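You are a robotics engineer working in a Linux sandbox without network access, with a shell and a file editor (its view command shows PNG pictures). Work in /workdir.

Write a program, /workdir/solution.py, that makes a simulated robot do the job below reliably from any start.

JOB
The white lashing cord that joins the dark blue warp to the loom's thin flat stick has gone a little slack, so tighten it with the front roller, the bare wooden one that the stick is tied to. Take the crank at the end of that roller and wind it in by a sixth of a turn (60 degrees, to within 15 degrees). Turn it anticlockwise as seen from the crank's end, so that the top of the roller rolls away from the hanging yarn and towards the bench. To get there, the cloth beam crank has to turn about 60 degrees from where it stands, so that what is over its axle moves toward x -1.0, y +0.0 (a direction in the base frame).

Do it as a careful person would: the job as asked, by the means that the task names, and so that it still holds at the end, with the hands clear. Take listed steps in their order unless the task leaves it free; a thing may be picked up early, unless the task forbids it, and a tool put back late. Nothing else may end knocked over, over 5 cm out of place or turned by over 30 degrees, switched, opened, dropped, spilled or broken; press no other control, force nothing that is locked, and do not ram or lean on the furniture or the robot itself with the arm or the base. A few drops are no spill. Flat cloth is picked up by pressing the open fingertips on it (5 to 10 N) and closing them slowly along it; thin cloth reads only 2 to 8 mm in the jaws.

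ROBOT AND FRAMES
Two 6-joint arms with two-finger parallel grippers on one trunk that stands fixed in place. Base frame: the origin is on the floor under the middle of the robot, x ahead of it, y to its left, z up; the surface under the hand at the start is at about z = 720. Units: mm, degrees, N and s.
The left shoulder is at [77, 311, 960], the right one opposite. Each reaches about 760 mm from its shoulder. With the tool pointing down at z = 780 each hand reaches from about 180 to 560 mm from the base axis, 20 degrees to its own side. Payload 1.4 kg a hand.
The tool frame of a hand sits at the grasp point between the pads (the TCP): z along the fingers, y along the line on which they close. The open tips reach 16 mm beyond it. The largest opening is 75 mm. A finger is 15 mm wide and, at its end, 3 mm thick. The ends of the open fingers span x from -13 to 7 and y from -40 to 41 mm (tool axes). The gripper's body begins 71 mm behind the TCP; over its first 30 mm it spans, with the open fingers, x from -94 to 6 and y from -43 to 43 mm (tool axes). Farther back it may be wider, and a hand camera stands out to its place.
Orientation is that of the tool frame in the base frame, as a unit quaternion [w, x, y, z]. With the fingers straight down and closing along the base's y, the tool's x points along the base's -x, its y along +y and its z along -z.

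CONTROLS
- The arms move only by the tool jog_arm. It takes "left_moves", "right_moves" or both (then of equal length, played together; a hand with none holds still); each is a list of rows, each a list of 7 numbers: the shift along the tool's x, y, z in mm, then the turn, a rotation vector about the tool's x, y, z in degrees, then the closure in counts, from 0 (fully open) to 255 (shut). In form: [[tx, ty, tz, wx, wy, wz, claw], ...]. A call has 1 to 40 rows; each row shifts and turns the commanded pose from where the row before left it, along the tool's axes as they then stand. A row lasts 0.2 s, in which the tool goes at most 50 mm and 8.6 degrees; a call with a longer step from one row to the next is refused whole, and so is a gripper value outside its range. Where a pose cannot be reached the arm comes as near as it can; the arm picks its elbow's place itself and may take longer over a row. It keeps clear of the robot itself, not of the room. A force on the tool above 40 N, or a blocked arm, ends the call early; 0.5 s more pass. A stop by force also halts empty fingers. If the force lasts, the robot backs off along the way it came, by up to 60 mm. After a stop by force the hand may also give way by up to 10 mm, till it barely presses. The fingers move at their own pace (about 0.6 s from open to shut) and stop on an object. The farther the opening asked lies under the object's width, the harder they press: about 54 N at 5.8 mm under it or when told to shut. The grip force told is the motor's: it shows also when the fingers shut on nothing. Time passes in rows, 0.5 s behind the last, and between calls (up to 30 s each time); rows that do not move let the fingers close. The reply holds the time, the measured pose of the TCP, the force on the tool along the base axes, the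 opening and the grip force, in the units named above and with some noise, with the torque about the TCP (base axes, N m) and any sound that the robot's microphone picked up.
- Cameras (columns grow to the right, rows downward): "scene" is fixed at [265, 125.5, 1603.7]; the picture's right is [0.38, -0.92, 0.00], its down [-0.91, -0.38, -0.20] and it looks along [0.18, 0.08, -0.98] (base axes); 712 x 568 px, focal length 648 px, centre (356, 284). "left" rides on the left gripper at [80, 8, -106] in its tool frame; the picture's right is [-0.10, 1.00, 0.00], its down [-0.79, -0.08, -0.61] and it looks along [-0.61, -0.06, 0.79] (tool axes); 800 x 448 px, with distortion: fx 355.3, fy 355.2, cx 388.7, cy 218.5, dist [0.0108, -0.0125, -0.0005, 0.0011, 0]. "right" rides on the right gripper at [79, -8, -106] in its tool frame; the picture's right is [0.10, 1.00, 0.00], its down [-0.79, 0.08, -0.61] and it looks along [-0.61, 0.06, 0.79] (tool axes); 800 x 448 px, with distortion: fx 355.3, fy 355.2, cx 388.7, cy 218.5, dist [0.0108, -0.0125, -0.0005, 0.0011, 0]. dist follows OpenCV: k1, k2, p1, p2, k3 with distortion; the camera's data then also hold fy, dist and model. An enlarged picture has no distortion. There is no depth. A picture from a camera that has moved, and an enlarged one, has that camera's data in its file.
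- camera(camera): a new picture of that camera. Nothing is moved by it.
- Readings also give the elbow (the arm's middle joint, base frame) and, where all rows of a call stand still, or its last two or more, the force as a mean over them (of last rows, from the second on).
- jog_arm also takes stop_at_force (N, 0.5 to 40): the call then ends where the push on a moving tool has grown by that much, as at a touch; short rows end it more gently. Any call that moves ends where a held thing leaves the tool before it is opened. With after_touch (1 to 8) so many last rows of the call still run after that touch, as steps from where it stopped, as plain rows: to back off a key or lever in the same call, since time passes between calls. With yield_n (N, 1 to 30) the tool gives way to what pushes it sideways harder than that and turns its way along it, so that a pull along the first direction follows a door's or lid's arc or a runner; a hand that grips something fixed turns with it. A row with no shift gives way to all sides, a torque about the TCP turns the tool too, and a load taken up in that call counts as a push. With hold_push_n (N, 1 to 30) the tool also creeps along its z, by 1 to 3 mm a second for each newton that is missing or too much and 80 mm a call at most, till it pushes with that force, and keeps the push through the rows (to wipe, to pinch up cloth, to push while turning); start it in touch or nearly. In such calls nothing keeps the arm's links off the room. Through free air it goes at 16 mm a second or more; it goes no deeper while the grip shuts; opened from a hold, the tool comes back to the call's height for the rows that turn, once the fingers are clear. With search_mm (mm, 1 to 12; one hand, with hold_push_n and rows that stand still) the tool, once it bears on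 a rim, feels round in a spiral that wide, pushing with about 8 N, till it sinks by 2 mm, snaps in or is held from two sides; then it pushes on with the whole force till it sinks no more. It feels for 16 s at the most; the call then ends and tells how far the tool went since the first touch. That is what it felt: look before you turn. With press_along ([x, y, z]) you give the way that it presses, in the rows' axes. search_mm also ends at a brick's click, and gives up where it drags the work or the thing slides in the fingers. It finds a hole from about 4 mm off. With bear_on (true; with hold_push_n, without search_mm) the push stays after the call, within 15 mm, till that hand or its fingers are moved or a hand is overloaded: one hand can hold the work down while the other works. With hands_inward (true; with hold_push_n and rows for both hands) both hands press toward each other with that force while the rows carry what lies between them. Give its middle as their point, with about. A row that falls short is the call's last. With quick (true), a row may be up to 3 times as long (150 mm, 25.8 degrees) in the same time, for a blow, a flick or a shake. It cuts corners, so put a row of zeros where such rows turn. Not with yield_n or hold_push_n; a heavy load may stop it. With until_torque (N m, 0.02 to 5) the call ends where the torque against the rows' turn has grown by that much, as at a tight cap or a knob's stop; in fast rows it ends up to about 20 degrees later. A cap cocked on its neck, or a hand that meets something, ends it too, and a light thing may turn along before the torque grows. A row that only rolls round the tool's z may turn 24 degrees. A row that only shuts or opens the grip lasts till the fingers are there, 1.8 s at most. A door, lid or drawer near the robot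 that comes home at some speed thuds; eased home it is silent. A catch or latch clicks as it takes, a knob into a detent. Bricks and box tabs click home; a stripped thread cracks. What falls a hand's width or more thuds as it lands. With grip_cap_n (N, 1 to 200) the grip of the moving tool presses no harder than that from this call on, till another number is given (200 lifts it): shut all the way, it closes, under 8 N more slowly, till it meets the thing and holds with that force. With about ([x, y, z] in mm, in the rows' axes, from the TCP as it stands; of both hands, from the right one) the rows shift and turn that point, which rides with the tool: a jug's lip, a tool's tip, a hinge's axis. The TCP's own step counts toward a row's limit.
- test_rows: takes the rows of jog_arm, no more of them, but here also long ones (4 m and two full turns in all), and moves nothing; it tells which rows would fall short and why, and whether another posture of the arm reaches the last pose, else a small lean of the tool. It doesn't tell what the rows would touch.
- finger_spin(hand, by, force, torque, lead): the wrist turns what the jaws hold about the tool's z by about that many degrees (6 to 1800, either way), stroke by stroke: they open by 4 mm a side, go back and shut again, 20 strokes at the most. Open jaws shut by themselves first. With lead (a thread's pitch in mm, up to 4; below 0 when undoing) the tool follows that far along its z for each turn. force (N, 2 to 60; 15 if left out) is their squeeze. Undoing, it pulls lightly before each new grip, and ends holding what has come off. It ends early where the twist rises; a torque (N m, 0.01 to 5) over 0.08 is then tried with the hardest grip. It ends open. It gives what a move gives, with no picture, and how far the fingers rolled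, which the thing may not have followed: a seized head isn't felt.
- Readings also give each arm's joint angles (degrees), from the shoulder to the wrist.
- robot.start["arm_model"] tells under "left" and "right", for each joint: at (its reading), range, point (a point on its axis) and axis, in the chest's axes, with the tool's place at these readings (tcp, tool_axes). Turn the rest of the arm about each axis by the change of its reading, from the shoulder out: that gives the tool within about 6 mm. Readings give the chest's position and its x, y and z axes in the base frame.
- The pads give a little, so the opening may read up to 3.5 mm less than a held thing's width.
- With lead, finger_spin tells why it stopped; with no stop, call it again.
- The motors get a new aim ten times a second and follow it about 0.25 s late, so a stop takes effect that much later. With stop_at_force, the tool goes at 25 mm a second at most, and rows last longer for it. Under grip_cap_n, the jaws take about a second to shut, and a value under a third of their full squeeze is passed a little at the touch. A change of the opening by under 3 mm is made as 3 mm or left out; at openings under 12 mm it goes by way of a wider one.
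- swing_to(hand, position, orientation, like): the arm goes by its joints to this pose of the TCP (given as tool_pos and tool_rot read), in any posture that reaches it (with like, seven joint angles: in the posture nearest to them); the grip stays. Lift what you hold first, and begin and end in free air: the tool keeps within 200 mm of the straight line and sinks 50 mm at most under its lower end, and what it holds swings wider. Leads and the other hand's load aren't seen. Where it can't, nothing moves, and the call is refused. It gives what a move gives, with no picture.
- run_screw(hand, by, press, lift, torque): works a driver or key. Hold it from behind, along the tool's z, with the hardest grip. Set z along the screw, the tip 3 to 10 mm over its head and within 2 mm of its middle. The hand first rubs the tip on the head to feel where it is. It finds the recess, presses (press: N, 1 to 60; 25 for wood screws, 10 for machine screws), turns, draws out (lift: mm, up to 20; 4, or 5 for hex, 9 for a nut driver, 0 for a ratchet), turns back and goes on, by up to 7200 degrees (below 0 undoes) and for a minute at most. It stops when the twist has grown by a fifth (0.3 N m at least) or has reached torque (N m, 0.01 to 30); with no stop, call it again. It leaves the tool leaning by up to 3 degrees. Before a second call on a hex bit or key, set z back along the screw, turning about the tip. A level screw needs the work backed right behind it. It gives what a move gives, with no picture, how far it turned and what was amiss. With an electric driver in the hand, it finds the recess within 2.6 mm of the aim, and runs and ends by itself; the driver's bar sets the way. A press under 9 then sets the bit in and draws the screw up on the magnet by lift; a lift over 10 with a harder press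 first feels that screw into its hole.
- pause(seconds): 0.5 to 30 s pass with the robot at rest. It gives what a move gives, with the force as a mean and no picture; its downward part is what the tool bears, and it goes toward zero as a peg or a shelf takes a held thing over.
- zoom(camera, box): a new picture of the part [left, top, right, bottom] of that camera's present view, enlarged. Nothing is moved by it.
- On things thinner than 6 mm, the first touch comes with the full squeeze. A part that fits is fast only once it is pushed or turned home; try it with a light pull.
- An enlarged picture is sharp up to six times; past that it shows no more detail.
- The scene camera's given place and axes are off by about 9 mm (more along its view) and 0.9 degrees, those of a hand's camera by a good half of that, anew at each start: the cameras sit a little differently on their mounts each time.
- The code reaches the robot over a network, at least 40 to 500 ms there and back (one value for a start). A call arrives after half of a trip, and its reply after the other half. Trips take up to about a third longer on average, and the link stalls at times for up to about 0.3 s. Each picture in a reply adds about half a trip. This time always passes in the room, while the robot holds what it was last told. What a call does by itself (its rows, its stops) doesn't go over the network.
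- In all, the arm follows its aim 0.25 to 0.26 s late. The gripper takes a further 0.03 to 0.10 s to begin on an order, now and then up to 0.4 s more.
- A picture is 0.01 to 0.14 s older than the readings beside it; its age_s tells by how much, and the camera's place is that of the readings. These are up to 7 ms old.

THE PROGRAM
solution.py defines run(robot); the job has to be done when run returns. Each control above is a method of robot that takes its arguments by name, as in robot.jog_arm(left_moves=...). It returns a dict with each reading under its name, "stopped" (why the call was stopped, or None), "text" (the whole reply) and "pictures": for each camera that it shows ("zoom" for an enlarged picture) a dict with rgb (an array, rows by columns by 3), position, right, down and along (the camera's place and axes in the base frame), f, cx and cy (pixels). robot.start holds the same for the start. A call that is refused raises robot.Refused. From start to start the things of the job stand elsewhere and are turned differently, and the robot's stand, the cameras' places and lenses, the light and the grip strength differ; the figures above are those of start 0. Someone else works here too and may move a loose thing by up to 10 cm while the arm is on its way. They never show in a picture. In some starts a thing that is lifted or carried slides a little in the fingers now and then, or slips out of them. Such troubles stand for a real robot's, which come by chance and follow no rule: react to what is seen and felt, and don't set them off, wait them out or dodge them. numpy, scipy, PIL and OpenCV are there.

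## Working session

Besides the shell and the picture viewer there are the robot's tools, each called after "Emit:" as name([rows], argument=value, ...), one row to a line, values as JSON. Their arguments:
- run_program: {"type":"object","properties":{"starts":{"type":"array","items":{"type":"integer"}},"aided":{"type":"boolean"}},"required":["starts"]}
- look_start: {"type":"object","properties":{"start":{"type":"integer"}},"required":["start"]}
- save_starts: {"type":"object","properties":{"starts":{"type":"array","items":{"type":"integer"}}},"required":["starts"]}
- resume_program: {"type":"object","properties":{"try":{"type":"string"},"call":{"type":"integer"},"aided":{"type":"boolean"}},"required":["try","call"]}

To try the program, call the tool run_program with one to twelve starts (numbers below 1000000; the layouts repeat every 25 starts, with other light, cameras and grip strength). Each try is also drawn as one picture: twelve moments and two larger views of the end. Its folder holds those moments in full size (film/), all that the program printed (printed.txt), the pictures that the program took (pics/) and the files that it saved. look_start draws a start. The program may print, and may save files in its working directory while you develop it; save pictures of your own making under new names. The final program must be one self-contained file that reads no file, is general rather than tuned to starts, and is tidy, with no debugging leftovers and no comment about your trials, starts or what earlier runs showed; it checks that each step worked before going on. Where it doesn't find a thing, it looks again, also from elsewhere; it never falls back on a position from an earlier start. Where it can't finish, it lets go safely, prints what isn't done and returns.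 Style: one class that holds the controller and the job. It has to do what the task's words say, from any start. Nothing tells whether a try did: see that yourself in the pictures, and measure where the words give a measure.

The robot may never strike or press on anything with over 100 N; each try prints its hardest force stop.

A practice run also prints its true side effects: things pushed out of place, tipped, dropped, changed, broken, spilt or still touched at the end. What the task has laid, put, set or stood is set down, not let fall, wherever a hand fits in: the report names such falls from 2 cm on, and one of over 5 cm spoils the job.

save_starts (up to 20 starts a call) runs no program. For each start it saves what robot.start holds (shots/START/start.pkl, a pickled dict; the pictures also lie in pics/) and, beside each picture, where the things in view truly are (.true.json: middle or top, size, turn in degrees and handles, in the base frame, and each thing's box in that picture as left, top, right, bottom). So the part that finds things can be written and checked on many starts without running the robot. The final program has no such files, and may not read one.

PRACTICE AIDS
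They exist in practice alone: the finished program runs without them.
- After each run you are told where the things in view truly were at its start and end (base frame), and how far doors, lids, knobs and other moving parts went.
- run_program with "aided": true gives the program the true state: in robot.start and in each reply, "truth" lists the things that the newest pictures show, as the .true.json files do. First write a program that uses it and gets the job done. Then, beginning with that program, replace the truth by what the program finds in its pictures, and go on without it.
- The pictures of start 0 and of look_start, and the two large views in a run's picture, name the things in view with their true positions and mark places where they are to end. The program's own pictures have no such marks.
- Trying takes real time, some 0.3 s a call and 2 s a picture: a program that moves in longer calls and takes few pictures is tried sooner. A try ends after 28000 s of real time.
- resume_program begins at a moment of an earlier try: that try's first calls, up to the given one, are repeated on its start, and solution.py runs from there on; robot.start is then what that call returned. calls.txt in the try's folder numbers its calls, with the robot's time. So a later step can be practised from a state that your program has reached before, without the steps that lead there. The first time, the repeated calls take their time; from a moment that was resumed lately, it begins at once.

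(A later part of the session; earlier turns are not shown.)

Emit:
run_program(starts=[39,31,66,14,0,22,4,55,8,11], aided=true)

```text
start 39: the program ran to its end; ended at 127 s after 95 calls; force stops 0; side effects: none; picture: runs/016_start39/film.png
truly, at the start (base frame, mm): cloth beam crank middle [690.0, 372.0, 665.0], turned to -60.0 degrees (shut 0.0, open 360.0); threading hook middle [540.0, -268.0, 724.0], turned -78.0 degrees; long wound shuttle middle [465.0, -467.0, 727.0], turned -89.0 degrees
truly, at the end (base frame, mm): cloth beam crank middle [690.0, 372.0, 665.0], turned to -8.4 degrees (shut 0.0, open 360.0); cloth beam pawl middle [721.0, 41.0, 693.0], turned to 4.9 degrees (shut 0.0, open 100.0); apron tie middle [712.0, 115.0, 666.0]; threading hook middle [540.0, -268.0, 724.0], turned -78.0 degrees; apron tie middle [711.0, 282.0, 666.0]; knot tail middle [851.0, 171.0, 626.0]; lashing cord middle [669.0, 278.0, 589.0]; knot tail middle [859.0, 193.0, 628.0]; cone of yarn middle [895.0, -227.0, 805.0], turned 70.0 degrees; knot tail middle [859.0, 226.0, 611.0]; pick-up stick middle [622.0, -453.0, 722.0], turned -92.0 degrees
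truly, parts that move: cloth beam crank turns from 0 (shut) to 360 (open) degrees: -60 at the start, -60.1 to -8.4 on the way, -8.4 at the end; cloth beam pawl turns from 0 (shut) to 100 (open) degrees: 1.7 at the start, 1.7 to 7 on the way, 4.9 at the end
mode 1 ['The front roller is wound in by 52 degrees.'] fails 0 grips 2 searches 1

start 31: the program ran to its end; ended at 109 s after 115 calls; force stops 0; side effects: none; picture: runs/016_start31/film.png
truly, at the start (base frame, mm): cloth beam crank middle [690.0, 372.0, 665.0], turned to -60.0 degrees (shut 0.0, open 360.0); threading hook middle [540.0, -272.0, 724.0], turned -78.0 degrees; long wound shuttle middle [465.0, -471.0, 727.0], turned -89.0 degrees; weaving comb middle [546.0, -498.0, 725.0], turned -97.0 degrees; pick-up stick middle [622.0, -457.0, 722.0], turned -92.0 degrees; warp stick middle [678.0, -461.0, 721.0], turned -90.0 degrees; warp stick middle [709.0, -467.0, 721.0], turned -90.0 degrees; apron tie middle [710.0, 477.0, 669.0]
truly, at the end (base frame, mm): cloth beam crank middle [690.0, 372.0, 665.0], turned to 0.2 degrees (shut 0.0, open 360.0); cloth beam pawl middle [719.0, 41.0, 692.0], turned to -0.0 degrees (shut 0.0, open 100.0); apron tie middle [711.0, 115.0, 666.0]; threading hook middle [540.0, -272.0, 724.0], turned -78.0 degrees; knot tail middle [848.0, 169.0, 631.0]; apron tie middle [710.0, 282.0, 666.0]; knot tail middle [856.0, 192.0, 632.0]; cone of yarn middle [895.0, -231.0, 805.0], turned 70.0 degrees; lashing cord middle [668.0, 278.0, 590.0]; knot tail middle [857.0, 224.0, 614.0]; pick-up stick middle [622.0, -457.0, 722.0], turned -92.0 degrees; apron tie middle [709.0, 470.0, 666.0]
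truly, parts that move: cloth beam crank turns from 0 (shut) to 360 (open) degrees: -60 at the start, -60 to 0.2 on the way, 0.2 at the end; cloth beam pawl turns from 0 (shut) to 100 (open) degrees: 1.7 at the start, -0 to 6.6 on the way, -0 at the end
mode 1 ['The front roller is wound in by 59 degrees.'] fails 0 grips 3 searches 1

start 66: the program ran to its end; ended at 63 s after 65 calls; force stops 0; side effects: none; picture: runs/016_start66/film.png
truly, at the start (base frame, mm): cloth beam crank middle [690.0, 372.0, 665.0], turned to -60.0 degrees (shut 0.0, open 360.0); threading hook middle [540.0, -296.0, 724.0], turned -78.0 degrees
truly, at the end (base frame, mm): cloth beam crank middle [690.0, 372.0, 665.0], turned to -6.0 degrees (shut 0.0, open 360.0); cloth beam pawl middle [721.0, 41.0, 693.0], turned to 5.7 degrees (shut 0.0, open 100.0); apron tie middle [712.0, 115.0, 666.0]; threading hook middle [540.0, -296.0, 724.0], turned -78.0 degrees; apron tie middle [711.0, 283.0, 666.0]; knot tail middle [851.0, 171.0, 626.0]; lashing cord middle [669.0, 278.0, 589.0]; knot tail middle [859.0, 192.0, 628.0]; cone of yarn middle [895.0, -255.0, 805.0], turned 70.0 degrees; knot tail middle [859.0, 223.0, 611.0]; marker thread middle [1013.0, 143.0, 678.0]
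truly, parts that move: cloth beam crank turns from 0 (shut) to 360 (open) degrees: -60 at the start, -60 to -6 on the way, -6 at the end; cloth beam pawl turns from 0 (shut) to 100 (open) degrees: 1.7 at the start, -0 to 5.7 on the way, 5.7 at the end
mode 1 ['The front roller is wound in by 54 degrees.'] fails 0 grips 2 searches 1

start 14: the program ran to its end; ended at 64 s after 66 calls; force stops 0; side effects: none; picture: runs/016_start14/film.png
truly, at the start (base frame, mm): cloth beam crank middle [690.0, 372.0, 665.0], turned to -60.0 degrees (shut 0.0, open 360.0); threading hook middle [540.0, -268.0, 724.0], turned -78.0 degrees; long wound shuttle middle [465.0, -467.0, 727.0], turned -89.0 degrees; weaving comb middle [546.0, -494.0, 725.0], turned -97.0 degrees; pick-up stick middle [622.0, -453.0, 722.0], turned -92.0 degrees
truly, at the end (base frame, mm): cloth beam crank middle [690.0, 372.0, 665.0], turned to -6.5 degrees (shut 0.0, open 360.0); cloth beam pawl middle [721.0, 41.0, 693.0], turned to 5.6 degrees (shut 0.0, open 100.0); apron tie middle [712.0, 115.0, 666.0]; threading hook middle [540.0, -268.0, 724.0], turned -78.0 degrees; apron tie middle [711.0, 283.0, 666.0]; knot tail middle [851.0, 171.0, 626.0]; lashing cord middle [669.0, 278.0, 589.0]; knot tail middle [859.0, 192.0, 628.0]; cone of yarn middle [895.0, -227.0, 805.0], turned 70.0 degrees; knot tail middle [859.0, 223.0, 611.0]; pick-up stick middle [622.0, -453.0, 722.0], turned -92.0 degrees
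truly, parts that move: cloth beam crank turns from 0 (shut) to 360 (open) degrees: -60 at the start, -60 to -6.5 on the way, -6.5 at the end; cloth beam pawl turns from 0 (shut) to 100 (open) degrees: 1.7 at the start, 1.7 to 7 on the way, 5.6 at the end
mode 1 ['The front roller is wound in by 53 degrees.'] fails 0 grips 2 searches 1

start 0: the program ran to its end; ended at 95 s after 78 calls; force stops 0; side effects: none; picture: runs/016_start0/film.png
truly, at the start (base frame, mm): cloth beam crank middle [640.0, 372.0, 665.0], turned to -60.0 degrees (shut 0.0, open 360.0); threading hook middle [490.0, -339.0, 724.0], turned -78.0 degrees; apron tie middle [660.0, 477.0, 669.0]; apron tie middle [659.0, 640.0, 669.0]; cloth beam pawl middle [669.0, 41.0, 692.0], turned to 1.7 degrees (shut 0.0, open 100.0); long wound shuttle middle [415.0, -538.0, 727.0], turned -89.0 degrees
truly, at the end (base frame, mm): cloth beam crank middle [640.0, 372.0, 665.0], turned to -4.5 degrees (shut 0.0, open 360.0); cloth beam pawl middle [671.0, 41.0, 694.0], turned to 6.2 degrees (shut 0.0, open 100.0); apron tie middle [662.0, 115.0, 666.0]; threading hook middle [490.0, -339.0, 724.0], turned -78.0 degrees; apron tie middle [661.0, 283.0, 666.0]; knot tail middle [800.0, 171.0, 628.0]; lashing cord middle [619.0, 279.0, 589.0]; knot tail middle [808.0, 193.0, 629.0]; knot tail middle [808.0, 224.0, 612.0]; apron tie middle [660.0, 470.0, 666.0]; cone of yarn middle [845.0, -298.0, 805.0], turned 70.0 degrees; apron tie middle [659.0, 632.0, 666.0]
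truly, parts that move: cloth beam crank turns from 0 (shut) to 360 (open) degrees: -60 at the start, -60 to -4.5 on the way, -4.5 at the end; cloth beam pawl turns from 0 (shut) to 100 (open) degrees: 1.7 at the start, 1.7 to 6.9 on the way, 6.2 at the end
mode 0 ['The front roller is wound in by 55 degrees.'] fails 3 grips 2 searches 4

start 22: the program ran to its end; ended at 64 s after 69 calls; force stops 0; side effects: none; picture: runs/016_start22/film.png
truly, at the start (base frame, mm): cloth beam crank middle [640.0, 372.0, 665.0], turned to -60.0 degrees (shut 0.0, open 360.0); threading hook middle [490.0, -261.0, 724.0], turned -78.0 degrees; long wound shuttle middle [415.0, -460.0, 727.0], turned -89.0 degrees; apron tie middle [660.0, 477.0, 669.0]; apron tie middle [659.0, 640.0, 669.0]; cloth beam pawl middle [669.0, 41.0, 692.0], turned to 1.7 degrees (shut 0.0, open 100.0); pick-up stick middle [572.0, -446.0, 722.0], turned -92.0 degrees; weaving comb middle [496.0, -487.0, 725.0], turned -97.0 degrees
truly, at the end (base frame, mm): cloth beam crank middle [640.0, 372.0, 665.0], turned to -6.4 degrees (shut 0.0, open 360.0); cloth beam pawl middle [671.0, 41.0, 693.0], turned to 5.6 degrees (shut 0.0, open 100.0); apron tie middle [662.0, 115.0, 666.0]; threading hook middle [490.0, -261.0, 724.0], turned -78.0 degrees; apron tie middle [661.0, 283.0, 666.0]; knot tail middle [801.0, 171.0, 626.0]; cone of yarn middle [845.0, -220.0, 805.0], turned 70.0 degrees; lashing cord middle [619.0, 278.0, 589.0]; knot tail middle [809.0, 192.0, 628.0]; knot tail middle [809.0, 223.0, 611.0]; apron tie middle [660.0, 470.0, 666.0]; apron tie middle [659.0, 632.0, 666.0]; pick-up stick middle [572.0, -446.0, 722.0], turned -92.0 degrees; marker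 thread middle [963.0, 143.0, 678.0]
truly, parts that move: cloth beam crank turns from 0 (shut) to 360 (open) degrees: -60 at the start, -60 to -6.4 on the way, -6.4 at the end; cloth beam pawl turns from 0 (shut) to 100 (open) degrees: 1.7 at the start, -0 to 6.3 on the way, 5.6 at the end
mode 0 ['The front roller is wound in by 54 degrees.'] fails 0 grips 2 searches 2

start 4: the program ran to its end; ended at 47 s after 39 calls; force stops 0; side effects: none; picture: runs/016_start4/film.png
truly, at the start (base frame, mm): cloth beam crank middle [640.0, 322.0, 665.0], turned to -60.0 degrees (shut 0.0, open 360.0); threading hook middle [490.0, -333.0, 724.0], turned -78.0 degrees
truly, at the end (base frame, mm): cloth beam crank middle [640.0, 322.0, 665.0], turned to -5.9 degrees (shut 0.0, open 360.0); cloth beam pawl middle [671.0, -9.0, 693.0], turned to 5.7 degrees (shut 0.0, open 100.0); apron tie middle [662.0, 65.0, 666.0]; threading hook middle [490.0, -333.0, 724.0], turned -78.0 degrees; apron tie middle [661.0, 233.0, 666.0]; knot tail middle [801.0, 121.0, 626.0]; lashing cord middle [619.0, 228.0, 589.0]; knot tail middle [809.0, 142.0, 628.0]; cone of yarn middle [845.0, -292.0, 805.0], turned 70.0 degrees; knot tail middle [809.0, 173.0, 612.0]; marker thread middle [963.0, 93.0, 678.0]
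truly, parts that move: cloth beam crank turns from 0 (shut) to 360 (open) degrees: -60 at the start, -60 to -5.9 on the way, -5.9 at the end; cloth beam pawl turns from 0 (shut) to 100 (open) degrees: 1.7 at the start, -0 to 5.9 on the way, 5.7 at the end
mode 2 ['The front roller is wound in by 53 degrees.'] fails 0 grips 1 searches 1

start 55: the program ran to its end; ended at 65 s after 64 calls; force stops 0; side effects: none; picture: runs/016_start55/film.png
truly, at the start (base frame, mm): cloth beam crank middle [640.0, 322.0, 665.0], turned to -60.0 degrees (shut 0.0, open 360.0); threading hook middle [490.0, -411.0, 724.0], turned -78.0 degrees
truly, at the end (base frame, mm): cloth beam crank middle [640.0, 322.0, 665.0], turned to -7.4 degrees (shut 0.0, open 360.0); cloth beam pawl middle [671.0, -9.0, 693.0], turned to 5.3 degrees (shut 0.0, open 100.0); apron tie middle [662.0, 65.0, 666.0]; threading hook middle [490.0, -411.0, 724.0], turned -78.0 degrees; apron tie middle [661.0, 232.0, 666.0]; knot tail middle [801.0, 121.0, 626.0]; lashing cord middle [619.0, 228.0, 589.0]; knot tail middle [809.0, 142.0, 628.0]; knot tail middle [809.0, 173.0, 611.0]; cone of yarn middle [845.0, -370.0, 805.0], turned 70.0 degrees
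truly, parts that move: cloth beam crank turns from 0 (shut) to 360 (open) degrees: -60 at the start, -60 to -7.4 on the way, -7.4 at the end; cloth beam pawl turns from 0 (shut) to 100 (open) degrees: 1.7 at the start, 1.1 to 6.5 on the way, 5.3 at the end
mode 2 ['The front roller is wound in by 52 degrees.'] fails 0 grips 2 searches 1

start 8: the program ran to its end; ended at 15 s after 7 calls; force stops 0; side effects: none; picture: runs/016_start8/film.png
truly, at the start (base frame, mm): cloth beam crank middle [640.0, 372.0, 665.0], turned to -60.0 degrees (shut 0.0, open 360.0); threading hook middle [490.0, -357.0, 724.0], turned -78.0 degrees; apron tie middle [663.0, 122.0, 668.0]; cloth beam pawl middle [669.0, 41.0, 692.0], turned to 1.7 degrees (shut 0.0, open 100.0); apron tie middle [661.0, 276.0, 668.0]
truly, at the end (base frame, mm): cloth beam crank middle [640.0, 372.0, 665.0], turned to -60.0 degrees (shut 0.0, open 360.0); threading hook middle [490.0, -357.0, 724.0], turned -78.0 degrees; long wound shuttle middle [415.0, -556.0, 727.0], turned -89.0 degrees; pick-up stick middle [572.0, -542.0, 722.0], turned -92.0 degrees; weaving comb middle [496.0, -583.0, 725.0], turned -97.0 degrees; apron tie middle [663.0, 122.0, 668.0]; cloth beam pawl middle [669.0, 41.0, 692.0], turned to 1.7 degrees (shut 0.0, open 100.0); apron tie middle [661.0, 276.0, 668.0]; warp stick middle [628.0, -546.0, 721.0], turned -90.0 degrees; warp stick middle [659.0, -552.0, 721.0], turned -90.0 degrees
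truly, parts that move: cloth beam crank turns from 0 (shut) to 360 (open) degrees: -60 at the start, -60 to -60 on the way, -60 at the end; cloth beam pawl turns from 0 (shut) to 100 (open) degrees: 1.7 at the start, 1.7 to 1.7 on the way, 1.7 at the end
mode 3 ['The roller is not known to be wound in by a sixth of a turn: the crank was not found.'] fails 0 grips 0 searches 10

start 11: the program ran to its end; ended at 140 s after 121 calls; force stops 0; side effects: none; picture: runs/016_start11/film.png
truly, at the start (base frame, mm): cloth beam crank middle [690.0, 322.0, 665.0], turned to -60.0 degrees (shut 0.0, open 360.0); threading hook middle [540.0, -323.0, 724.0], turned -78.0 degrees; long wound shuttle middle [465.0, -522.0, 727.0], turned -89.0 degrees; pick-up stick middle [622.0, -508.0, 722.0], turned -92.0 degrees; weaving comb middle [546.0, -549.0, 725.0], turned -97.0 degrees; apron tie middle [710.0, 427.0, 669.0]; apron tie middle [709.0, 590.0, 669.0]; warp stick middle [678.0, -512.0, 721.0], turned -90.0 degrees
truly, at the end (base frame, mm): cloth beam crank middle [690.0, 322.0, 665.0], turned to -32.0 degrees (shut 0.0, open 360.0); cloth beam pawl middle [720.0, -9.0, 693.0], turned to 4.5 degrees (shut 0.0, open 100.0); apron tie middle [712.0, 68.0, 667.0]; threading hook middle [540.0, -323.0, 724.0], turned -78.0 degrees; apron tie middle [711.0, 229.0, 666.0]; knot tail middle [851.0, 121.0, 626.0]; lashing cord middle [669.0, 228.0, 589.0]; knot tail middle [859.0, 143.0, 628.0]; cone of yarn middle [895.0, -282.0, 805.0], turned 70.0 degrees; knot tail middle [859.0, 172.0, 611.0]; apron tie middle [709.0, 424.0, 668.0]; apron tie middle [708.0, 586.0, 668.0]; pick-up stick middle [622.0, -508.0, 722.0], turned -92.0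 degrees
truly, parts that move: cloth beam crank turns from 0 (shut) to 360 (open) degrees: -60 at the start, -60 to -31.3 on the way, -32 at the end; cloth beam pawl turns from 0 (shut) to 100 (open) degrees: 1.7 at the start, 1.7 to 6.4 on the way, 4.5 at the end
mode 4 ['The roller is not known to be wound in by a sixth of a turn: the crank stands 28 degrees from where it stood.'] fails 0 grips 5 searches 1
```

```bash
cd /workdir && python3 w/stats_.py 'runs/016_start[0-46]*' 'runs/016_start55'; cut -c1-200 runs/016_start8/trace.txt
```

```text
016_start0    scene [ 4.6 16.4 11.8  2.6] pitch 3.0 (2.0..4.6) clear 41 el 65 dip 44 rely -5..2 relx -2..4 share [89. 84.] ['True [ 0.7  0.3 -3.5]']
016_start11   scene [ -8.   19.9 -14.9  -0.8] pitch -1.1 (-2.8..-0.2) clear 25 el 54 dip 44 rely -7..6 relx -2..1 share [93. 92.] ['True [ 7.  -0.5 -3.3]']
016_start14   scene [ 0.1  3.4 -1.8 -0.2] pitch -2.1 (-2.8..-1.2) clear 10 el 33 dip 38 rely -4..4 relx -3..4 share [89. 91.] ['True [ 1.4 -1.4  2.4]']
016_start22   scene [ -8.1 -25.3 -33.5   2.5] pitch -3.8 (-4.6..-2.5) clear 20 el 59 dip 44 rely -7..5 relx -2..5 share [92. 84.] ['True [-0.7  1.1  1.6]']
016_start31   scene [13.3 14.8 -6.2 -0.5] pitch 4.1 (2.6..5.6) clear 39 el 26 dip 42 rely -9..9 relx -3..4 share [91. 87.] ['True [-1.7 -0.1  2.1]']
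016_start39   scene [-18.2   1.1 -15.1  -1.1] pitch -2.0 (-3.3..-0.8) clear 3 el 34 dip 38 rely -15..13 relx -2..4 share [90. 88.] ['True [1.7 4.9 0.4]']
016_start4    scene [-0.1  8.5 -8.3 -0.9] pitch 3.4 (2.0..4.7) clear 43 el 74 dip 44 rely -5..6 relx -1..3 share [93. 92.] ['True [-2.6  2.  -3.1]']
016_start55   scene [  3.2   9.1 -12.3 -13.4] pitch 4.9 (4.6..6.1) clear 46 el 75 dip 44 rely -3..5 relx -1..2 share [93. 94.] ['True [-0.3  3.  -1.3]']
016_start66   scene [ 3.1 11.9 11.7 -0.5] pitch -0.6 (-3.9..0.4) clear 32 el 34 dip 44 rely -7..4 relx -1..6 share [87. 93.] ['True [2.8 0.7 0.5]']
calibrate True [1.3 1.3 3.5]
SEARCH scene False [ 361.2 -156.7  943.7]
SEARCH right False [ 361.2 -156.7  943.7]
  jog 16 t 4.1 sum [ 50.2 139.3  95.8 -40.3 -29.3  81.7] pos [439.4  13.1 906.7] dip 46.2 el 117.6 F [-1.7, -1.8, 1.9] gap 75.0 rel None now -60.0  ['right hand out of reach, approached as far as the 
  jog 1 t 4.9 sum [ 6.2 -3.9  6.3 -1.1 -1.5  3. ] pos [439.7  12.9 905.2] dip 46.2 el 117.6 F [-0.4, -0.9, 1.3] gap 75.0 rel None now -60.0  ['right hand out of reach, approached as far as the arm can
SEARCH scene False [439.7  12.9 905.2]
SEARCH right False [439.7  12.9 905.2]
  jog 8 t 7.1 sum [-139.9    6.2  -32.1   -1.1   -1.5    3. ] pos [ 438.6 -127.4  913.5] dip 45.4 el 136.7 F [4.4, 3.2, -0.4] gap 75.0 rel None now -60.0  
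SEARCH scene False [ 438.6 -127.4  913.5]
SEARCH right False [ 438.6 -127.4  913.5]
  jog 11 t 9.7 sum [175.    5.9 105.3  -0.4   0.7  -0.1] pos [492.9  25.4 870.5] dip 44.8 el 108.2 F [-2.7, -5.2, -0.4] gap 75.0 rel None now -60.0  ['right hand out of reach, approached as far as the
  jog 2 t 10.6 sum [32.5 -2.2 17.2  0.2 -0.2  0.7] pos [495.2  32.7 867. ] dip 44.7 el 106.6 F [-2.7, -3.8, -0.3] gap 75.0 rel None now -60.0  ['right hand out of reach, approached as far as the arm c
SEARCH scene False [495.2  32.7 867. ]
SEARCH right False [495.2  32.7 867. ]
  jog 18 t 14.8 sum [-289.8  -24.6 -182.6    0.3   -0.1    0.9] pos [ 382.9 -275.2  945.8] dip 45.0 el 146.0 F [2.5, 0.8, -2.1] gap 75.0 rel None now -60.0  
SEARCH scene False [ 382.9 -275.2  945.8]
SEARCH right False [ 382.9 -275.2  945.8]
The roller is not known to be wound in by a sixth of a turn: the crank was not found.
```

```bash
cd /workdir && wc -l w/sol.py && cat w/sol.py | sed -n 1,330p
```

```text
501 w/sol.py
"""Winds the loom's front roller in by a sixth of a turn at its crank.

The crank is found by fitting its outline to pictures. The right hand takes
its peg and leads it round the axle while the hand camera measures the angle.

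A crank pose is [x, y, z, tilt, yaw, angle]: the middle of the disc's outer
face, the axle's lean about the base's x and z, and the peg's bearing from +x
toward +z, which grows as the roller is wound in. Units are mm and degrees.
"""
import itertools

import cv2
import numpy as np
from scipy.spatial.transform import Rotation

# The turn. The aim lies just under 60 degrees, to spare the cord's loose loop over the roller.
AIM_TURN = 55.0
AIM_SLACK = 2.0
GOOD_TURN = (50.0, 73.0)
LONGEST_STEP = 14.0
MOST_LAG = 45.0
ATTEMPTS = 5

# The crank: disc, peg and hub as (distance out from the disc's face, radius).
DISC = [(0, 30.9), (-0.9, 33), (-3, 33.9), (-11, 33.9), (-13.1, 33), (-14, 30.9)]
PEG = [(0, 3.3), (12.6, 7.85), (30.6, 9.3), (40.7, 7.2), (42, 5.85)]
HUB = [(-14, 11.8), (-34, 11.8)]
THROW = 24.0
PEG_BELLY, PEG_RADIUS = PEG[2]
CRANK_AXES = np.array([[1.0, 0, 0], [0, 0, -1], [0, 1, 0]])
LEAST_FIT = 0.7

# The zone ahead of the robot that is searched, and hand places that overlook it.
ZONE = list(itertools.product((540, 640, 740), (-250, -150, -50, 50, 150), (670,)))
LOOKOUTS = [(440, 20, 900), (440, -130, 920), (500, 60, 860), (380, -280, 950)]
WIDE_TURNS = range(-45, 46, 15)

# The open fingers: their tips in tool axes, and their outlines in pixels from the tips.
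FINGERTIPS = np.array([(5.9, -39.4, 16), (5.1, 39.3, 16)])
FINGER_OUTLINES = [
    [(-60, 59), (-34, 38.5), (-2.3, 0.6), (4, 0.6), (5.3, 26), (0.8, 65)],
    [(-11.5, 65), (-11, 22), (-3.6, 0.4), (2, 0.2), (29.3, 36), (52, 58)],
]

# The grip. The fingers dip below level as steeply as the reach allows, which
# keeps the wrist off the bench, and lean a little toward the loom.
OPEN, SHUT = 0, 255
GRIP_FORCE = 20
OPEN_GAP = 73.0
HELD_GAP = (12.0, 22.0)
FIRST_DIP, LEAST_DIP = 45, 39
REACH_MARGIN = np.array([6.0, 0, 0])
LEAN = 8.0
PEG_AHEAD = 6.0
PEG_DEPTH = (-25.0, 13.0)
STANDOFF = 45.0

# Taken up before the hand draws back; the shoulder's friction would else let it sink.
FRICTION_LIFT = np.array([5.0, 2.0, 14.0])

# Places from which the hand looks at the peg: (back along the fingers, to the left, up).
VIEWPOINTS = [(115, 35, 60), (150, 65, 80), (115, 5, 45)]


class CrankWinder:
    """The controller of the right arm and the job that it does."""

    def __init__(self, robot):
        self.robot = robot
        self.note(robot.start)
        self.claw = OPEN
        self.dip = FIRST_DIP
        self.camera_shift = np.zeros(3)
        self.crank = None
        self.start_angle = None
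        self.at_crank = False
        self.parts = [self.revolve(DISC, 0), self.revolve(PEG, THROW), self.revolve(HUB, 0)]
        self.model = np.concatenate(self.parts)

    # ---- The crank's shape

    @staticmethod
    def revolve(profile, offset):
        """Points on a turned part whose axis lies `offset` from the axle."""
        a = np.linspace(0, 2 * np.pi, 48, endpoint=False)
        return np.concatenate([np.c_[offset + r * np.cos(a), r * np.sin(a), np.full(48, out)]
                               for out, r in profile])

    @staticmethod
    def place(pose, points):
        """Takes points from the crank's axes to the base frame."""
        lean = Rotation.from_rotvec([pose[3], 0, pose[4]], degrees=True).as_matrix()
        turn = Rotation.from_rotvec([0, 0, pose[5]], degrees=True).as_matrix()
        return pose[:3] + np.asarray(points) @ (lean @ CRANK_AXES @ turn).T

    def peg(self, turn=0.0):
        """The middle of the peg's belly, after a further turn of the crank."""
        return self.place(self.crank + [0, 0, 0, 0, 0, turn], [THROW, 0, PEG_BELLY])

    @staticmethod
    def project(view, points):
        ray = points - view["position"]
        across = np.stack([ray @ view["right"], ray @ view["down"]], -1)
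        return [view["cx"], view["cy"]] + view["f"] * across / (ray @ view["along"])[..., None]

    @staticmethod
    def scale(view, pose):
        """Pixels to the millimetre at the crank."""
        return view["f"] / ((pose[:3] - view["position"]) @ view["along"])

    def outline(self, view, pose, spacing):
        """Model points on the crank's silhouette, their normals in the picture and their parts."""
        scale = self.scale(view, pose)
        hulls = []
        for part in self.parts:
            pixels = self.project(view, self.place(pose, part)).astype(np.float32)
            order = cv2.convexHull(pixels, returnPoints=False)[:, 0]
            sides = np.roll(pixels[order], -1, 0) - pixels[order]
            lengths = np.linalg.norm(sides, axis=1) + 1e-9
            hulls.append((part[order], pixels[order], sides[:, ::-1] * [1, -1] / lengths[:, None], lengths))
        pieces = []
        for index, (corners, _, normals, lengths) in enumerate(hulls):
            marks = np.r_[0, np.cumsum(lengths)]
            way = np.arange(0, marks[-1], spacing * scale)
            side = np.minimum(np.searchsorted(marks, way, "right") - 1, len(lengths) - 1)
            first, second = corners[side], np.roll(corners, -1, 0)[side]
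            points = first + (second - first) * ((way - marks[side]) / lengths[side])[:, None]
            pixels = self.project(view, self.place(pose, points))
            keep = first[:, 2] != second[:, 2] if index == 2 else np.ones(len(way), bool)
            for _, others, outward, _ in hulls[:index] + hulls[index + 1:]:
                keep &= (pixels @ outward.T - (others * outward).sum(1)).max(1) > scale
            pieces.append((points[keep], normals[side][keep], np.full(keep.sum(), index)))
        return [np.concatenate(column) for column in zip(*pieces)]

    # ---- Pictures

    def prepare(self, picture, camera):
        """A picture without distortion, with its colours as ratios that bear a change of light."""
        view = {key: np.array(picture[key], float)
                for key in ("position", "right", "down", "along", "f", "cx", "cy")}
        rgb = picture["rgb"]
        if np.any(picture.get("dist")):
            ideal = np.array([[view["f"], 0, view["cx"]], [0, view["f"], view["cy"]], [0, 0, 1]])
            lens = ideal.copy()
            lens[1, 1] = picture["fy"]
            rgb = cv2.undistort(rgb, lens, np.array(picture["dist"], float), None, ideal)
        if camera == "right":
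            view["position"] += self.rot @ self.camera_shift
        view["rgb"] = cv2.GaussianBlur(rgb.astype(np.float32), (0, 0), 1.0)
        red, green, blue = cv2.split(np.log(view["rgb"] + 30))
        view["tone"] = np.dstack([1.5 * (red - green), green - blue, 0.4 * (red + green + blue) / 3])
        return view

    def picture(self, camera):
        return self.prepare(self.robot.camera(camera=camera)["pictures"][camera], camera)

    @staticmethod
    def edge_field(view, scale):
        """The direction of the edge at each pixel, as a doubled angle so that its sign drops out."""
        tone = cv2.GaussianBlur(view["tone"], (0, 0), max(0.3, 0.6 * scale))
        gx, gy = (cv2.Sobel(tone, -1, *order) * float(scale) / 8 for order in ((1, 0), (0, 1)))
        xx, yy, xy = (gx * gx).sum(2), (gy * gy).sum(2), (gx * gy).sum(2)
        field = np.dstack([xx - yy, 2 * xy]) / (xx + yy + 0.03 ** 2)[..., None]
        return cv2.GaussianBlur(field.astype(np.float32), (0, 0), 1.2 * scale)

    def match(self, view, guesses, reach):
        """Slides each guess across the picture by up to `reach`; gives the poses, best first."""
        field = self.edge_field(view, np.median([self.scale(view, guess) for guess in guesses]))
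        found = []
        for guess in guesses:
            scale = self.scale(view, guess)
            points, normals, part = self.outline(view, guess, 2.5)
            pixels = np.rint(self.project(view, self.place(guess, points))).astype(int)
            corner, size, margin = pixels.min(0), np.ptp(pixels, axis=0) + 1, int(reach * scale)
            weight = np.where(part == 1, 1.5, 1.0)
            doubled = np.c_[normals[:, 0] ** 2 - normals[:, 1] ** 2, 2 * normals.prod(1)]
            template = np.zeros((size[1], size[0], 2), np.float32)
            np.add.at(template, tuple((pixels - corner).T[::-1]), doubled * (weight / weight.sum())[:, None])
            window = cv2.warpAffine(field, np.c_[np.eye(2), margin - corner],
                                    tuple(int(n) for n in size + 2 * margin), flags=cv2.INTER_NEAREST)
            _, score, _, (u, v) = cv2.minMaxLoc(cv2.matchTemplate(window, template, cv2.TM_CCORR))
            shift = ((u - margin) * view["right"] + (v - margin) * view["down"]) / scale
            found.append((score, guess + np.r_[shift, 0, 0, 0]))
        return [pose for _, pose in sorted(found, key=lambda item: -item[0])]

    @staticmethod
    def nearest_edges(view, pixels, normals, span):
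        """How far along each normal the best edge within `span` pixels lies, and its strength."""
        way = np.arange(-np.ceil(span) - 1, np.ceil(span) + 1.01, 0.5)
        profile = 0
        for aside in (-1.5, 0, 1.5):
            start = pixels + aside * normals[:, ::-1] * [1, -1]
            at = (start[:, None] + way[None, :, None] * normals[:, None]).astype(np.float32)
            profile += cv2.remap(view["tone"], at, None, cv2.INTER_LINEAR, borderMode=cv2.BORDER_REPLICATE) / 3
        slope = np.linalg.norm(profile[:, 2:] - profile[:, :-2], axis=2)
        left, middle, right = slope[:, :-2], slope[:, 1:-1], slope[:, 2:]
        peaks, way = middle * (middle >= left) * (middle >= right), way[2:-2]
        best = np.arange(len(pixels)), (peaks * np.exp(-0.5 * (1.5 * way / span) ** 2)).argmax(1)
        bend = np.minimum(left[best] - 2 * middle[best] + right[best], -1e-6)
        return way[best[1]] + 0.25 * np.clip((left[best] - right[best]) / bend, -1, 1), peaks[best]

    def refine(self, view, pose):
        """Pulls the outline onto the edges; gives the pose and how well disc and peg fit, 0 to 1."""
        size = np.array(view["rgb"].shape[1::-1])
        upright = np.array([0, 0, 0, 1, 1, 0]) / 5.0 ** 2
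        damping = np.diag(upright + [1e-3, 1e-3, 1e-3, 0, 0, 2e-3])
        for span in (6, 4, 3, 2, 1.5, 1.2, 1.2):
            scale = self.scale(view, pose)
            points, normals, part = self.outline(view, pose, 1.5)
            pixels = self.project(view, self.place(pose, points))
            offset, strength = self.nearest_edges(view, pixels, normals, max(span * scale, 2))
            strength = strength * ((pixels > 2) & (pixels < size - 3)).all(1)
            edges = pixels + offset[:, None] * normals
            for _ in range(4):
                miss, *nudged = [((edges - self.project(view, self.place(pose + step, points))) * normals).sum(1) / scale
                                 for step in np.r_[np.zeros((1, 6)), 0.01 * np.eye(6)]]
                slopes = (miss - np.array(nudged)) / 0.01
                weighted = 4 * slopes * np.minimum(strength / 0.04, 1) / (1 + (4 * miss / span) ** 2) ** 2
                pose = pose + np.linalg.solve(weighted @ slopes.T + damping, weighted @ miss - upright * pose)
        fits = (strength > 0.015) / (1 + (miss / 0.6) ** 2)
        return pose, [fits[part == index].sum() / max((part == index).sum(), 12) for index in (0, 1)]

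    def fit(self, view, guess, reach, turns):
        """The crank's pose in a picture, within about `reach` of a guess; None if nothing fits."""
        ray = guess[:3] - view["position"]
        ray /= np.linalg.norm(ray)
        depths = np.linspace(-reach, reach, 7 if reach > 20 else 3)
        for leans in ([(0, 0)], [(5, 0), (-5, 0), (0, 5), (0, -5)]):
            guesses = [guess + np.r_[depth * ray, lean, turn]
                       for depth, lean, turn in itertools.product(depths, leans, turns)]
            fits = [self.refine(view, pose) for pose in self.match(view, guesses, reach)[:6]]
            pose, scores = max(fits, key=lambda item: sum(item[1]))
            if min(scores) > LEAST_FIT and np.all(abs(pose[3:5]) < 12):
                return pose
        return None

    def fit_closely(self, camera, view, guess, reach, turns):
        """As `fit`, in a new, enlarged picture of the part of a view that lies round the guess."""
        size = np.array(view["rgb"].shape[1::-1])
        middle = self.project(view, guess[:3])
        if np.any(middle < 0) or np.any(middle > size):
            return None
        half = np.minimum((50 + reach) * self.scale(view, guess) / size[1], 0.5) * size
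        middle = np.clip(middle, half, size - half)
        box = [int(edge) for edge in np.r_[middle - half, middle + half]]
        closeup = self.prepare(self.robot.zoom(camera=camera, box=box)["pictures"]["zoom"], camera)
        return self.fit(closeup, guess, reach, turns)

    def calibrate(self, view):
        """Finds from the open fingertips how far the hand camera sits from its given place."""
        shade = np.log(view["rgb"].mean(2) + 15)
        slope = np.dstack([cv2.Sobel(shade, -1, 1, 0), cv2.Sobel(shade, -1, 0, 1)]) / 8
        slope /= np.linalg.norm(slope, axis=2, keepdims=True) + 0.08
        planes, misses = [], []
        for tip, corners in zip(self.pos + FINGERTIPS @ self.rot.T, np.array(FINGER_OUTLINES)):
            points, normals = [], []
            for a, b in zip(corners, corners[1:]):
                length = np.linalg.norm(b - a)
                for share in np.arange(0.75, length, 1.5) / length:
                    points.append(a + share * (b - a))
                    normals.append((b - a)[::-1] * [1, -1] / length)
            weight = 1 / (1 + np.array(points)[:, 1] / 20)
            pixel = self.project(view, tip)
            for way in (np.arange(-40, 41), np.arange(-6, 7) / 5):
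                tries = pixel + list(itertools.product(way, way))
                at = (tries[:, None] + points).astype(np.float32)
                scores = (cv2.remap(slope, at, None, cv2.INTER_LINEAR) * normals).sum(2) @ weight / weight.sum()
                pixel = tries[scores.argmax()]
            if scores.max() < 0.4:
                return False
            for axis, slant in zip(("right", "down"), (pixel - [view["cx"], view["cy"]]) / view["f"]):
                planes.append(view[axis] - slant * view["along"])
                misses.append(planes[-1] @ (tip - view["position"]))
        shift = self.camera_shift + self.rot.T @ np.linalg.lstsq(planes, misses, rcond=None)[0]
        if np.linalg.norm(shift) > 20:
            return False
        self.camera_shift = shift
        return True

    # ---- The arm

    def note(self, reply):
        w, x, y, z = reply["right_tool_rot"]
        self.pos = np.array(reply["right_tool_pos"], float)
        self.rot = Rotation.from_quat([x, y, z, w]).as_matrix()
        self.gap = reply["right_finger_gap"]
        return reply

    @staticmethod
    def attitude(dip):
        """Tool axes with the fingers ahead and down, closing across the peg, the camera over the loom."""
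        dip, lean = np.radians([dip, LEAN])
        ahead, left = np.array([np.cos(dip), 0, -np.sin(dip)]), np.array([0, 1.0, 0])
        z = np.cos(lean) * ahead + np.sin(lean) * left
        x = np.cos(lean) * left - np.sin(lean) * ahead
        return np.c_[x, np.cross(z, x), z]

    def rows(self, shift, rot, step):
        """Rows that shift the tool in a straight line and turn it from its reading to `rot`."""
        turn = Rotation.from_matrix(self.rot.T @ rot).as_rotvec(degrees=True)
        count = int(np.ceil(max(np.linalg.norm(shift) / step, np.linalg.norm(turn) / 6, 1)))
        local = self.rot.T @ shift / count
        return [np.r_[Rotation.from_rotvec(-turn * row / count, degrees=True).apply(local),
                      turn / count, self.claw].tolist() for row in range(count)]

    def jog(self, rows, **options):
        """Plays rows; tells whether they ran to their end."""
        for first in range(0, len(rows), 40):
            if self.note(self.robot.jog_arm(right_moves=rows[first:first + 40], **options))["stopped"]:
                return False
        return True

    def nudge(self, shift, pitch=0.0):
        """Shifts the tool slowly while its dip grows by `pitch`; tells whether the move ran to its end."""
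        rot = Rotation.from_rotvec([0, pitch, 0], degrees=True).as_matrix() @ self.rot
        return self.jog(self.rows(shift, rot, 3))

    def move(self, goal, step=20, tolerance=8):
        """Moves to a place, and once more if the soft joints have left the tool short of it."""
        for _ in range(2):
            if not self.jog(self.rows(goal - self.pos, self.attitude(self.dip), step)):
                raise RuntimeError("the arm met something on its way")
            if np.linalg.norm(goal - self.pos) < tolerance:
                return

    def set_claw(self, claw):
        self.claw = claw
        return self.jog([[0, 0, 0, 0, 0, 0, claw]] * 3, grip_cap_n=GRIP_FORCE)

    def open_hand(self):
```

```bash
cd /workdir && cat w/sol.py | sed -n 330,800p
```

```text
    def open_hand(self):
        for _ in range(3):
            if self.claw == OPEN and self.gap > OPEN_GAP:
                return
            self.set_claw(OPEN)
        raise RuntimeError("the hand does not open")

    def holding(self):
        return HELD_GAP[0] < self.gap < HELD_GAP[1]

    def peg_in_hand(self):
        """The peg's place in tool axes."""
        return self.rot.T @ (self.peg() - self.pos)

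    def behind_peg(self, distance):
        return self.peg() - distance * self.attitude(self.dip)[:, 2]

    def hand_travel(self, turn):
        """The hand's shift for a turn: the peg's arc, and its roll along the pad that drives it."""
        return self.peg(turn) - self.peg() + PEG_RADIUS * np.radians(turn) * self.attitude(self.dip)[:, 2]

    def ease_dip(self, place):
        """Lowers the dip till the arm can wind on for two steps from `place`; gives the dip's change."""
        dip = self.dip
        end = place + self.hand_travel(min(AIM_TURN - self.turned(), 2 * LONGEST_STEP)) + REACH_MARGIN
        while self.dip > LEAST_DIP:
            rows = self.rows(end - self.pos, self.attitude(self.dip), 25)
            if "fall short" not in self.robot.test_rows(right_moves=rows)["text"]:
                break
            self.dip -= 2
        return self.dip - dip

    # ---- The job

    def turned(self):
        return 0.0 if self.start_angle is None else self.crank[5] - self.start_angle

    def search(self, camera):
        """Looks over the whole zone with one camera; tells whether the crank was found."""
        view = self.picture(camera)
        guesses = [np.array([*spot, 0, 0, angle], float) for spot in ZONE for angle in range(0, 360, 15)
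                   if (spot - view["position"]) @ view["along"] > 150]
        tried = []
        for guess in self.match(view, guesses, 75) if guesses else []:
            pixel = self.project(view, guess[:3])
            if any(np.linalg.norm(pixel - other) < 20 * self.scale(view, guess) for other in tried):
                continue
            tried.append(pixel)
            self.crank = self.fit_closely(camera, view, guess, 30, WIDE_TURNS)
            if self.crank is not None:
                return True
            if len(tried) == 3:
                break
        return False

    def watch(self, reach=10, turns=(-8, 0, 8)):
        """Measures the crank anew with the hand camera; tells whether it was seen."""
        pose = self.fit_closely("right", self.picture("right"), self.crank, reach, turns)
        if pose is not None:
            self.crank = pose
        return pose is not None

    def inspect(self, reach):
        """Measures the crank from above the bench's edge, from other viewpoints if need be."""
        for back, left, up in VIEWPOINTS:
            self.move(self.behind_peg(back) + [0, left, up])
            self.at_crank = False
            if self.watch(reach, WIDE_TURNS):
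                return True
        return False

    def find_crank(self):
        for lookout in [None, *LOOKOUTS]:
            if lookout:
                self.move(np.array(lookout, float))
            if not self.camera_shift.any():
                self.calibrate(self.picture("right"))
            if any(self.search(camera) and self.inspect(55) for camera in ("scene", "right")):
                return
        raise RuntimeError("the crank was not found")

    def reach_for_peg(self):
        """Puts the open fingers round the peg; tells whether it lies between the pads."""
        self.at_crank = True
        angles = [self.crank[5]]
        self.move(self.behind_peg(STANDOFF), step=12, tolerance=5)
        if not self.watch(15):
            return False
        angles.append(self.crank[5])
        self.ease_dip(self.peg())
        for distance in (18, PEG_AHEAD, PEG_AHEAD, PEG_AHEAD):
            self.move(self.behind_peg(distance), step=6, tolerance=2.5)
            if self.watch():
                angles.append(self.crank[5])
            miss = abs(self.peg_in_hand() - [0, 0, PEG_AHEAD])
            if np.all(miss < [3, 4, 3]):
                break
        if self.start_angle is None:
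            self.start_angle = np.median(angles)
        return np.all(miss < [6, 8, 6])

    def wind(self):
        """Grips the peg and leads it round, till the turn is made or the grip is no longer good."""
        before = self.pos
        if not (self.set_claw(SHUT) and self.holding()):
            return
        drift, lag = self.pos - before, 0.0
        while self.turned() < AIM_TURN - AIM_SLACK and lag < MOST_LAG:
            turn = np.clip(0.6 * (AIM_TURN - self.turned()), 2.5, LONGEST_STEP)
            shift = self.hand_travel(turn)
            before, angle = self.pos, self.crank[5]
            # The command follows the hand wherever the crank has pushed it aside from its way.
            aside = drift - shift * (drift @ shift) / (shift @ shift)
            if not (self.nudge(shift + aside, self.ease_dip(self.pos)) and self.holding()):
                return
            drift = self.pos - before - shift
            felt = turn * (self.pos - before) @ shift / (shift @ shift)
            self.crank[5] += felt
            self.watch()
            made = self.crank[5] - angle
            lag += turn - made
            if abs(made - felt) > 10 or not PEG_DEPTH[0] < self.peg_in_hand()[2] < PEG_DEPTH[1]:
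                return

    def let_go(self):
        """Opens the hand and draws it back along the fingers, lifting it by as much as it sinks."""
        self.open_hand()
        if not self.at_crank:
            return
        shift = FRICTION_LIFT
        for _ in range(10):
            if not self.nudge(shift):
                raise RuntimeError("the hand met something on its way back")
            _, sunk, ahead = self.peg_in_hand()
            if ahead > STANDOFF - 4:
                return
            shift = self.rot @ [0, np.clip(sunk, 0, 12), -min(STANDOFF - ahead, 12)]

    def stand_clear(self):
        if self.at_crank:
            self.let_go()
            self.move(self.pos + [-20, 0, 110])
            self.at_crank = False

    def tighten(self):
        self.open_hand()
        self.find_crank()
        for _ in range(ATTEMPTS):
            if self.reach_for_peg():
                self.wind()
            self.let_go()
            if not self.inspect(20):
                raise RuntimeError("the hand camera no longer shows the crank")
            if self.turned() > GOOD_TURN[0]:
                break
        if not GOOD_TURN[0] < self.turned() < GOOD_TURN[1]:
            raise RuntimeError(f"the crank stands {self.turned():.0f} degrees from where it stood")

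    def run(self):
        try:
            self.tighten()
            print(f"The front roller is wound in by {self.turned():.0f} degrees.")
        except (RuntimeError, self.robot.Refused) as trouble:
            print(f"The roller is not known to be wound in by a sixth of a turn: {trouble}.")
            try:
                self.stand_clear()
            except (RuntimeError, self.robot.Refused) as trouble:
                print(f"The hand is not clear of the crank: {trouble}.")


def run(robot):
    CrankWinder(robot).run()
```

```bash
cd /workdir && cp w/sol.py solution.py && python -m pyflakes solution.py 2>/dev/null; python - <<'E'
import re
s=open('/workdir/solution.py').read()
names=set(re.findall(r'\b[A-Z][A-Z_]{2,}\b',s))
for n in sorted(names):
    c=len(re.findall(r'\b'+n+r'\b',s))
    if c<2: print('once:',n)
for m in re.findall(r'def (\w+)',s):
    if len(re.findall(r'\b'+m+r'\b',s))<2: print('unused def',m)
print(max(len(l) for l in s.splitlines()))
E
ls runs | tail -15
```

```text
once: BORDER_REPLICATE
once: INTER_NEAREST
once: TM_CCORR
unused def __init__
121
015_start63
015_start66
015_start67
015_start74
015_start81
016_start0
016_start11
016_start14
016_start22
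016_start31
016_start39
016_start4
016_start55
016_start66
016_start8
```

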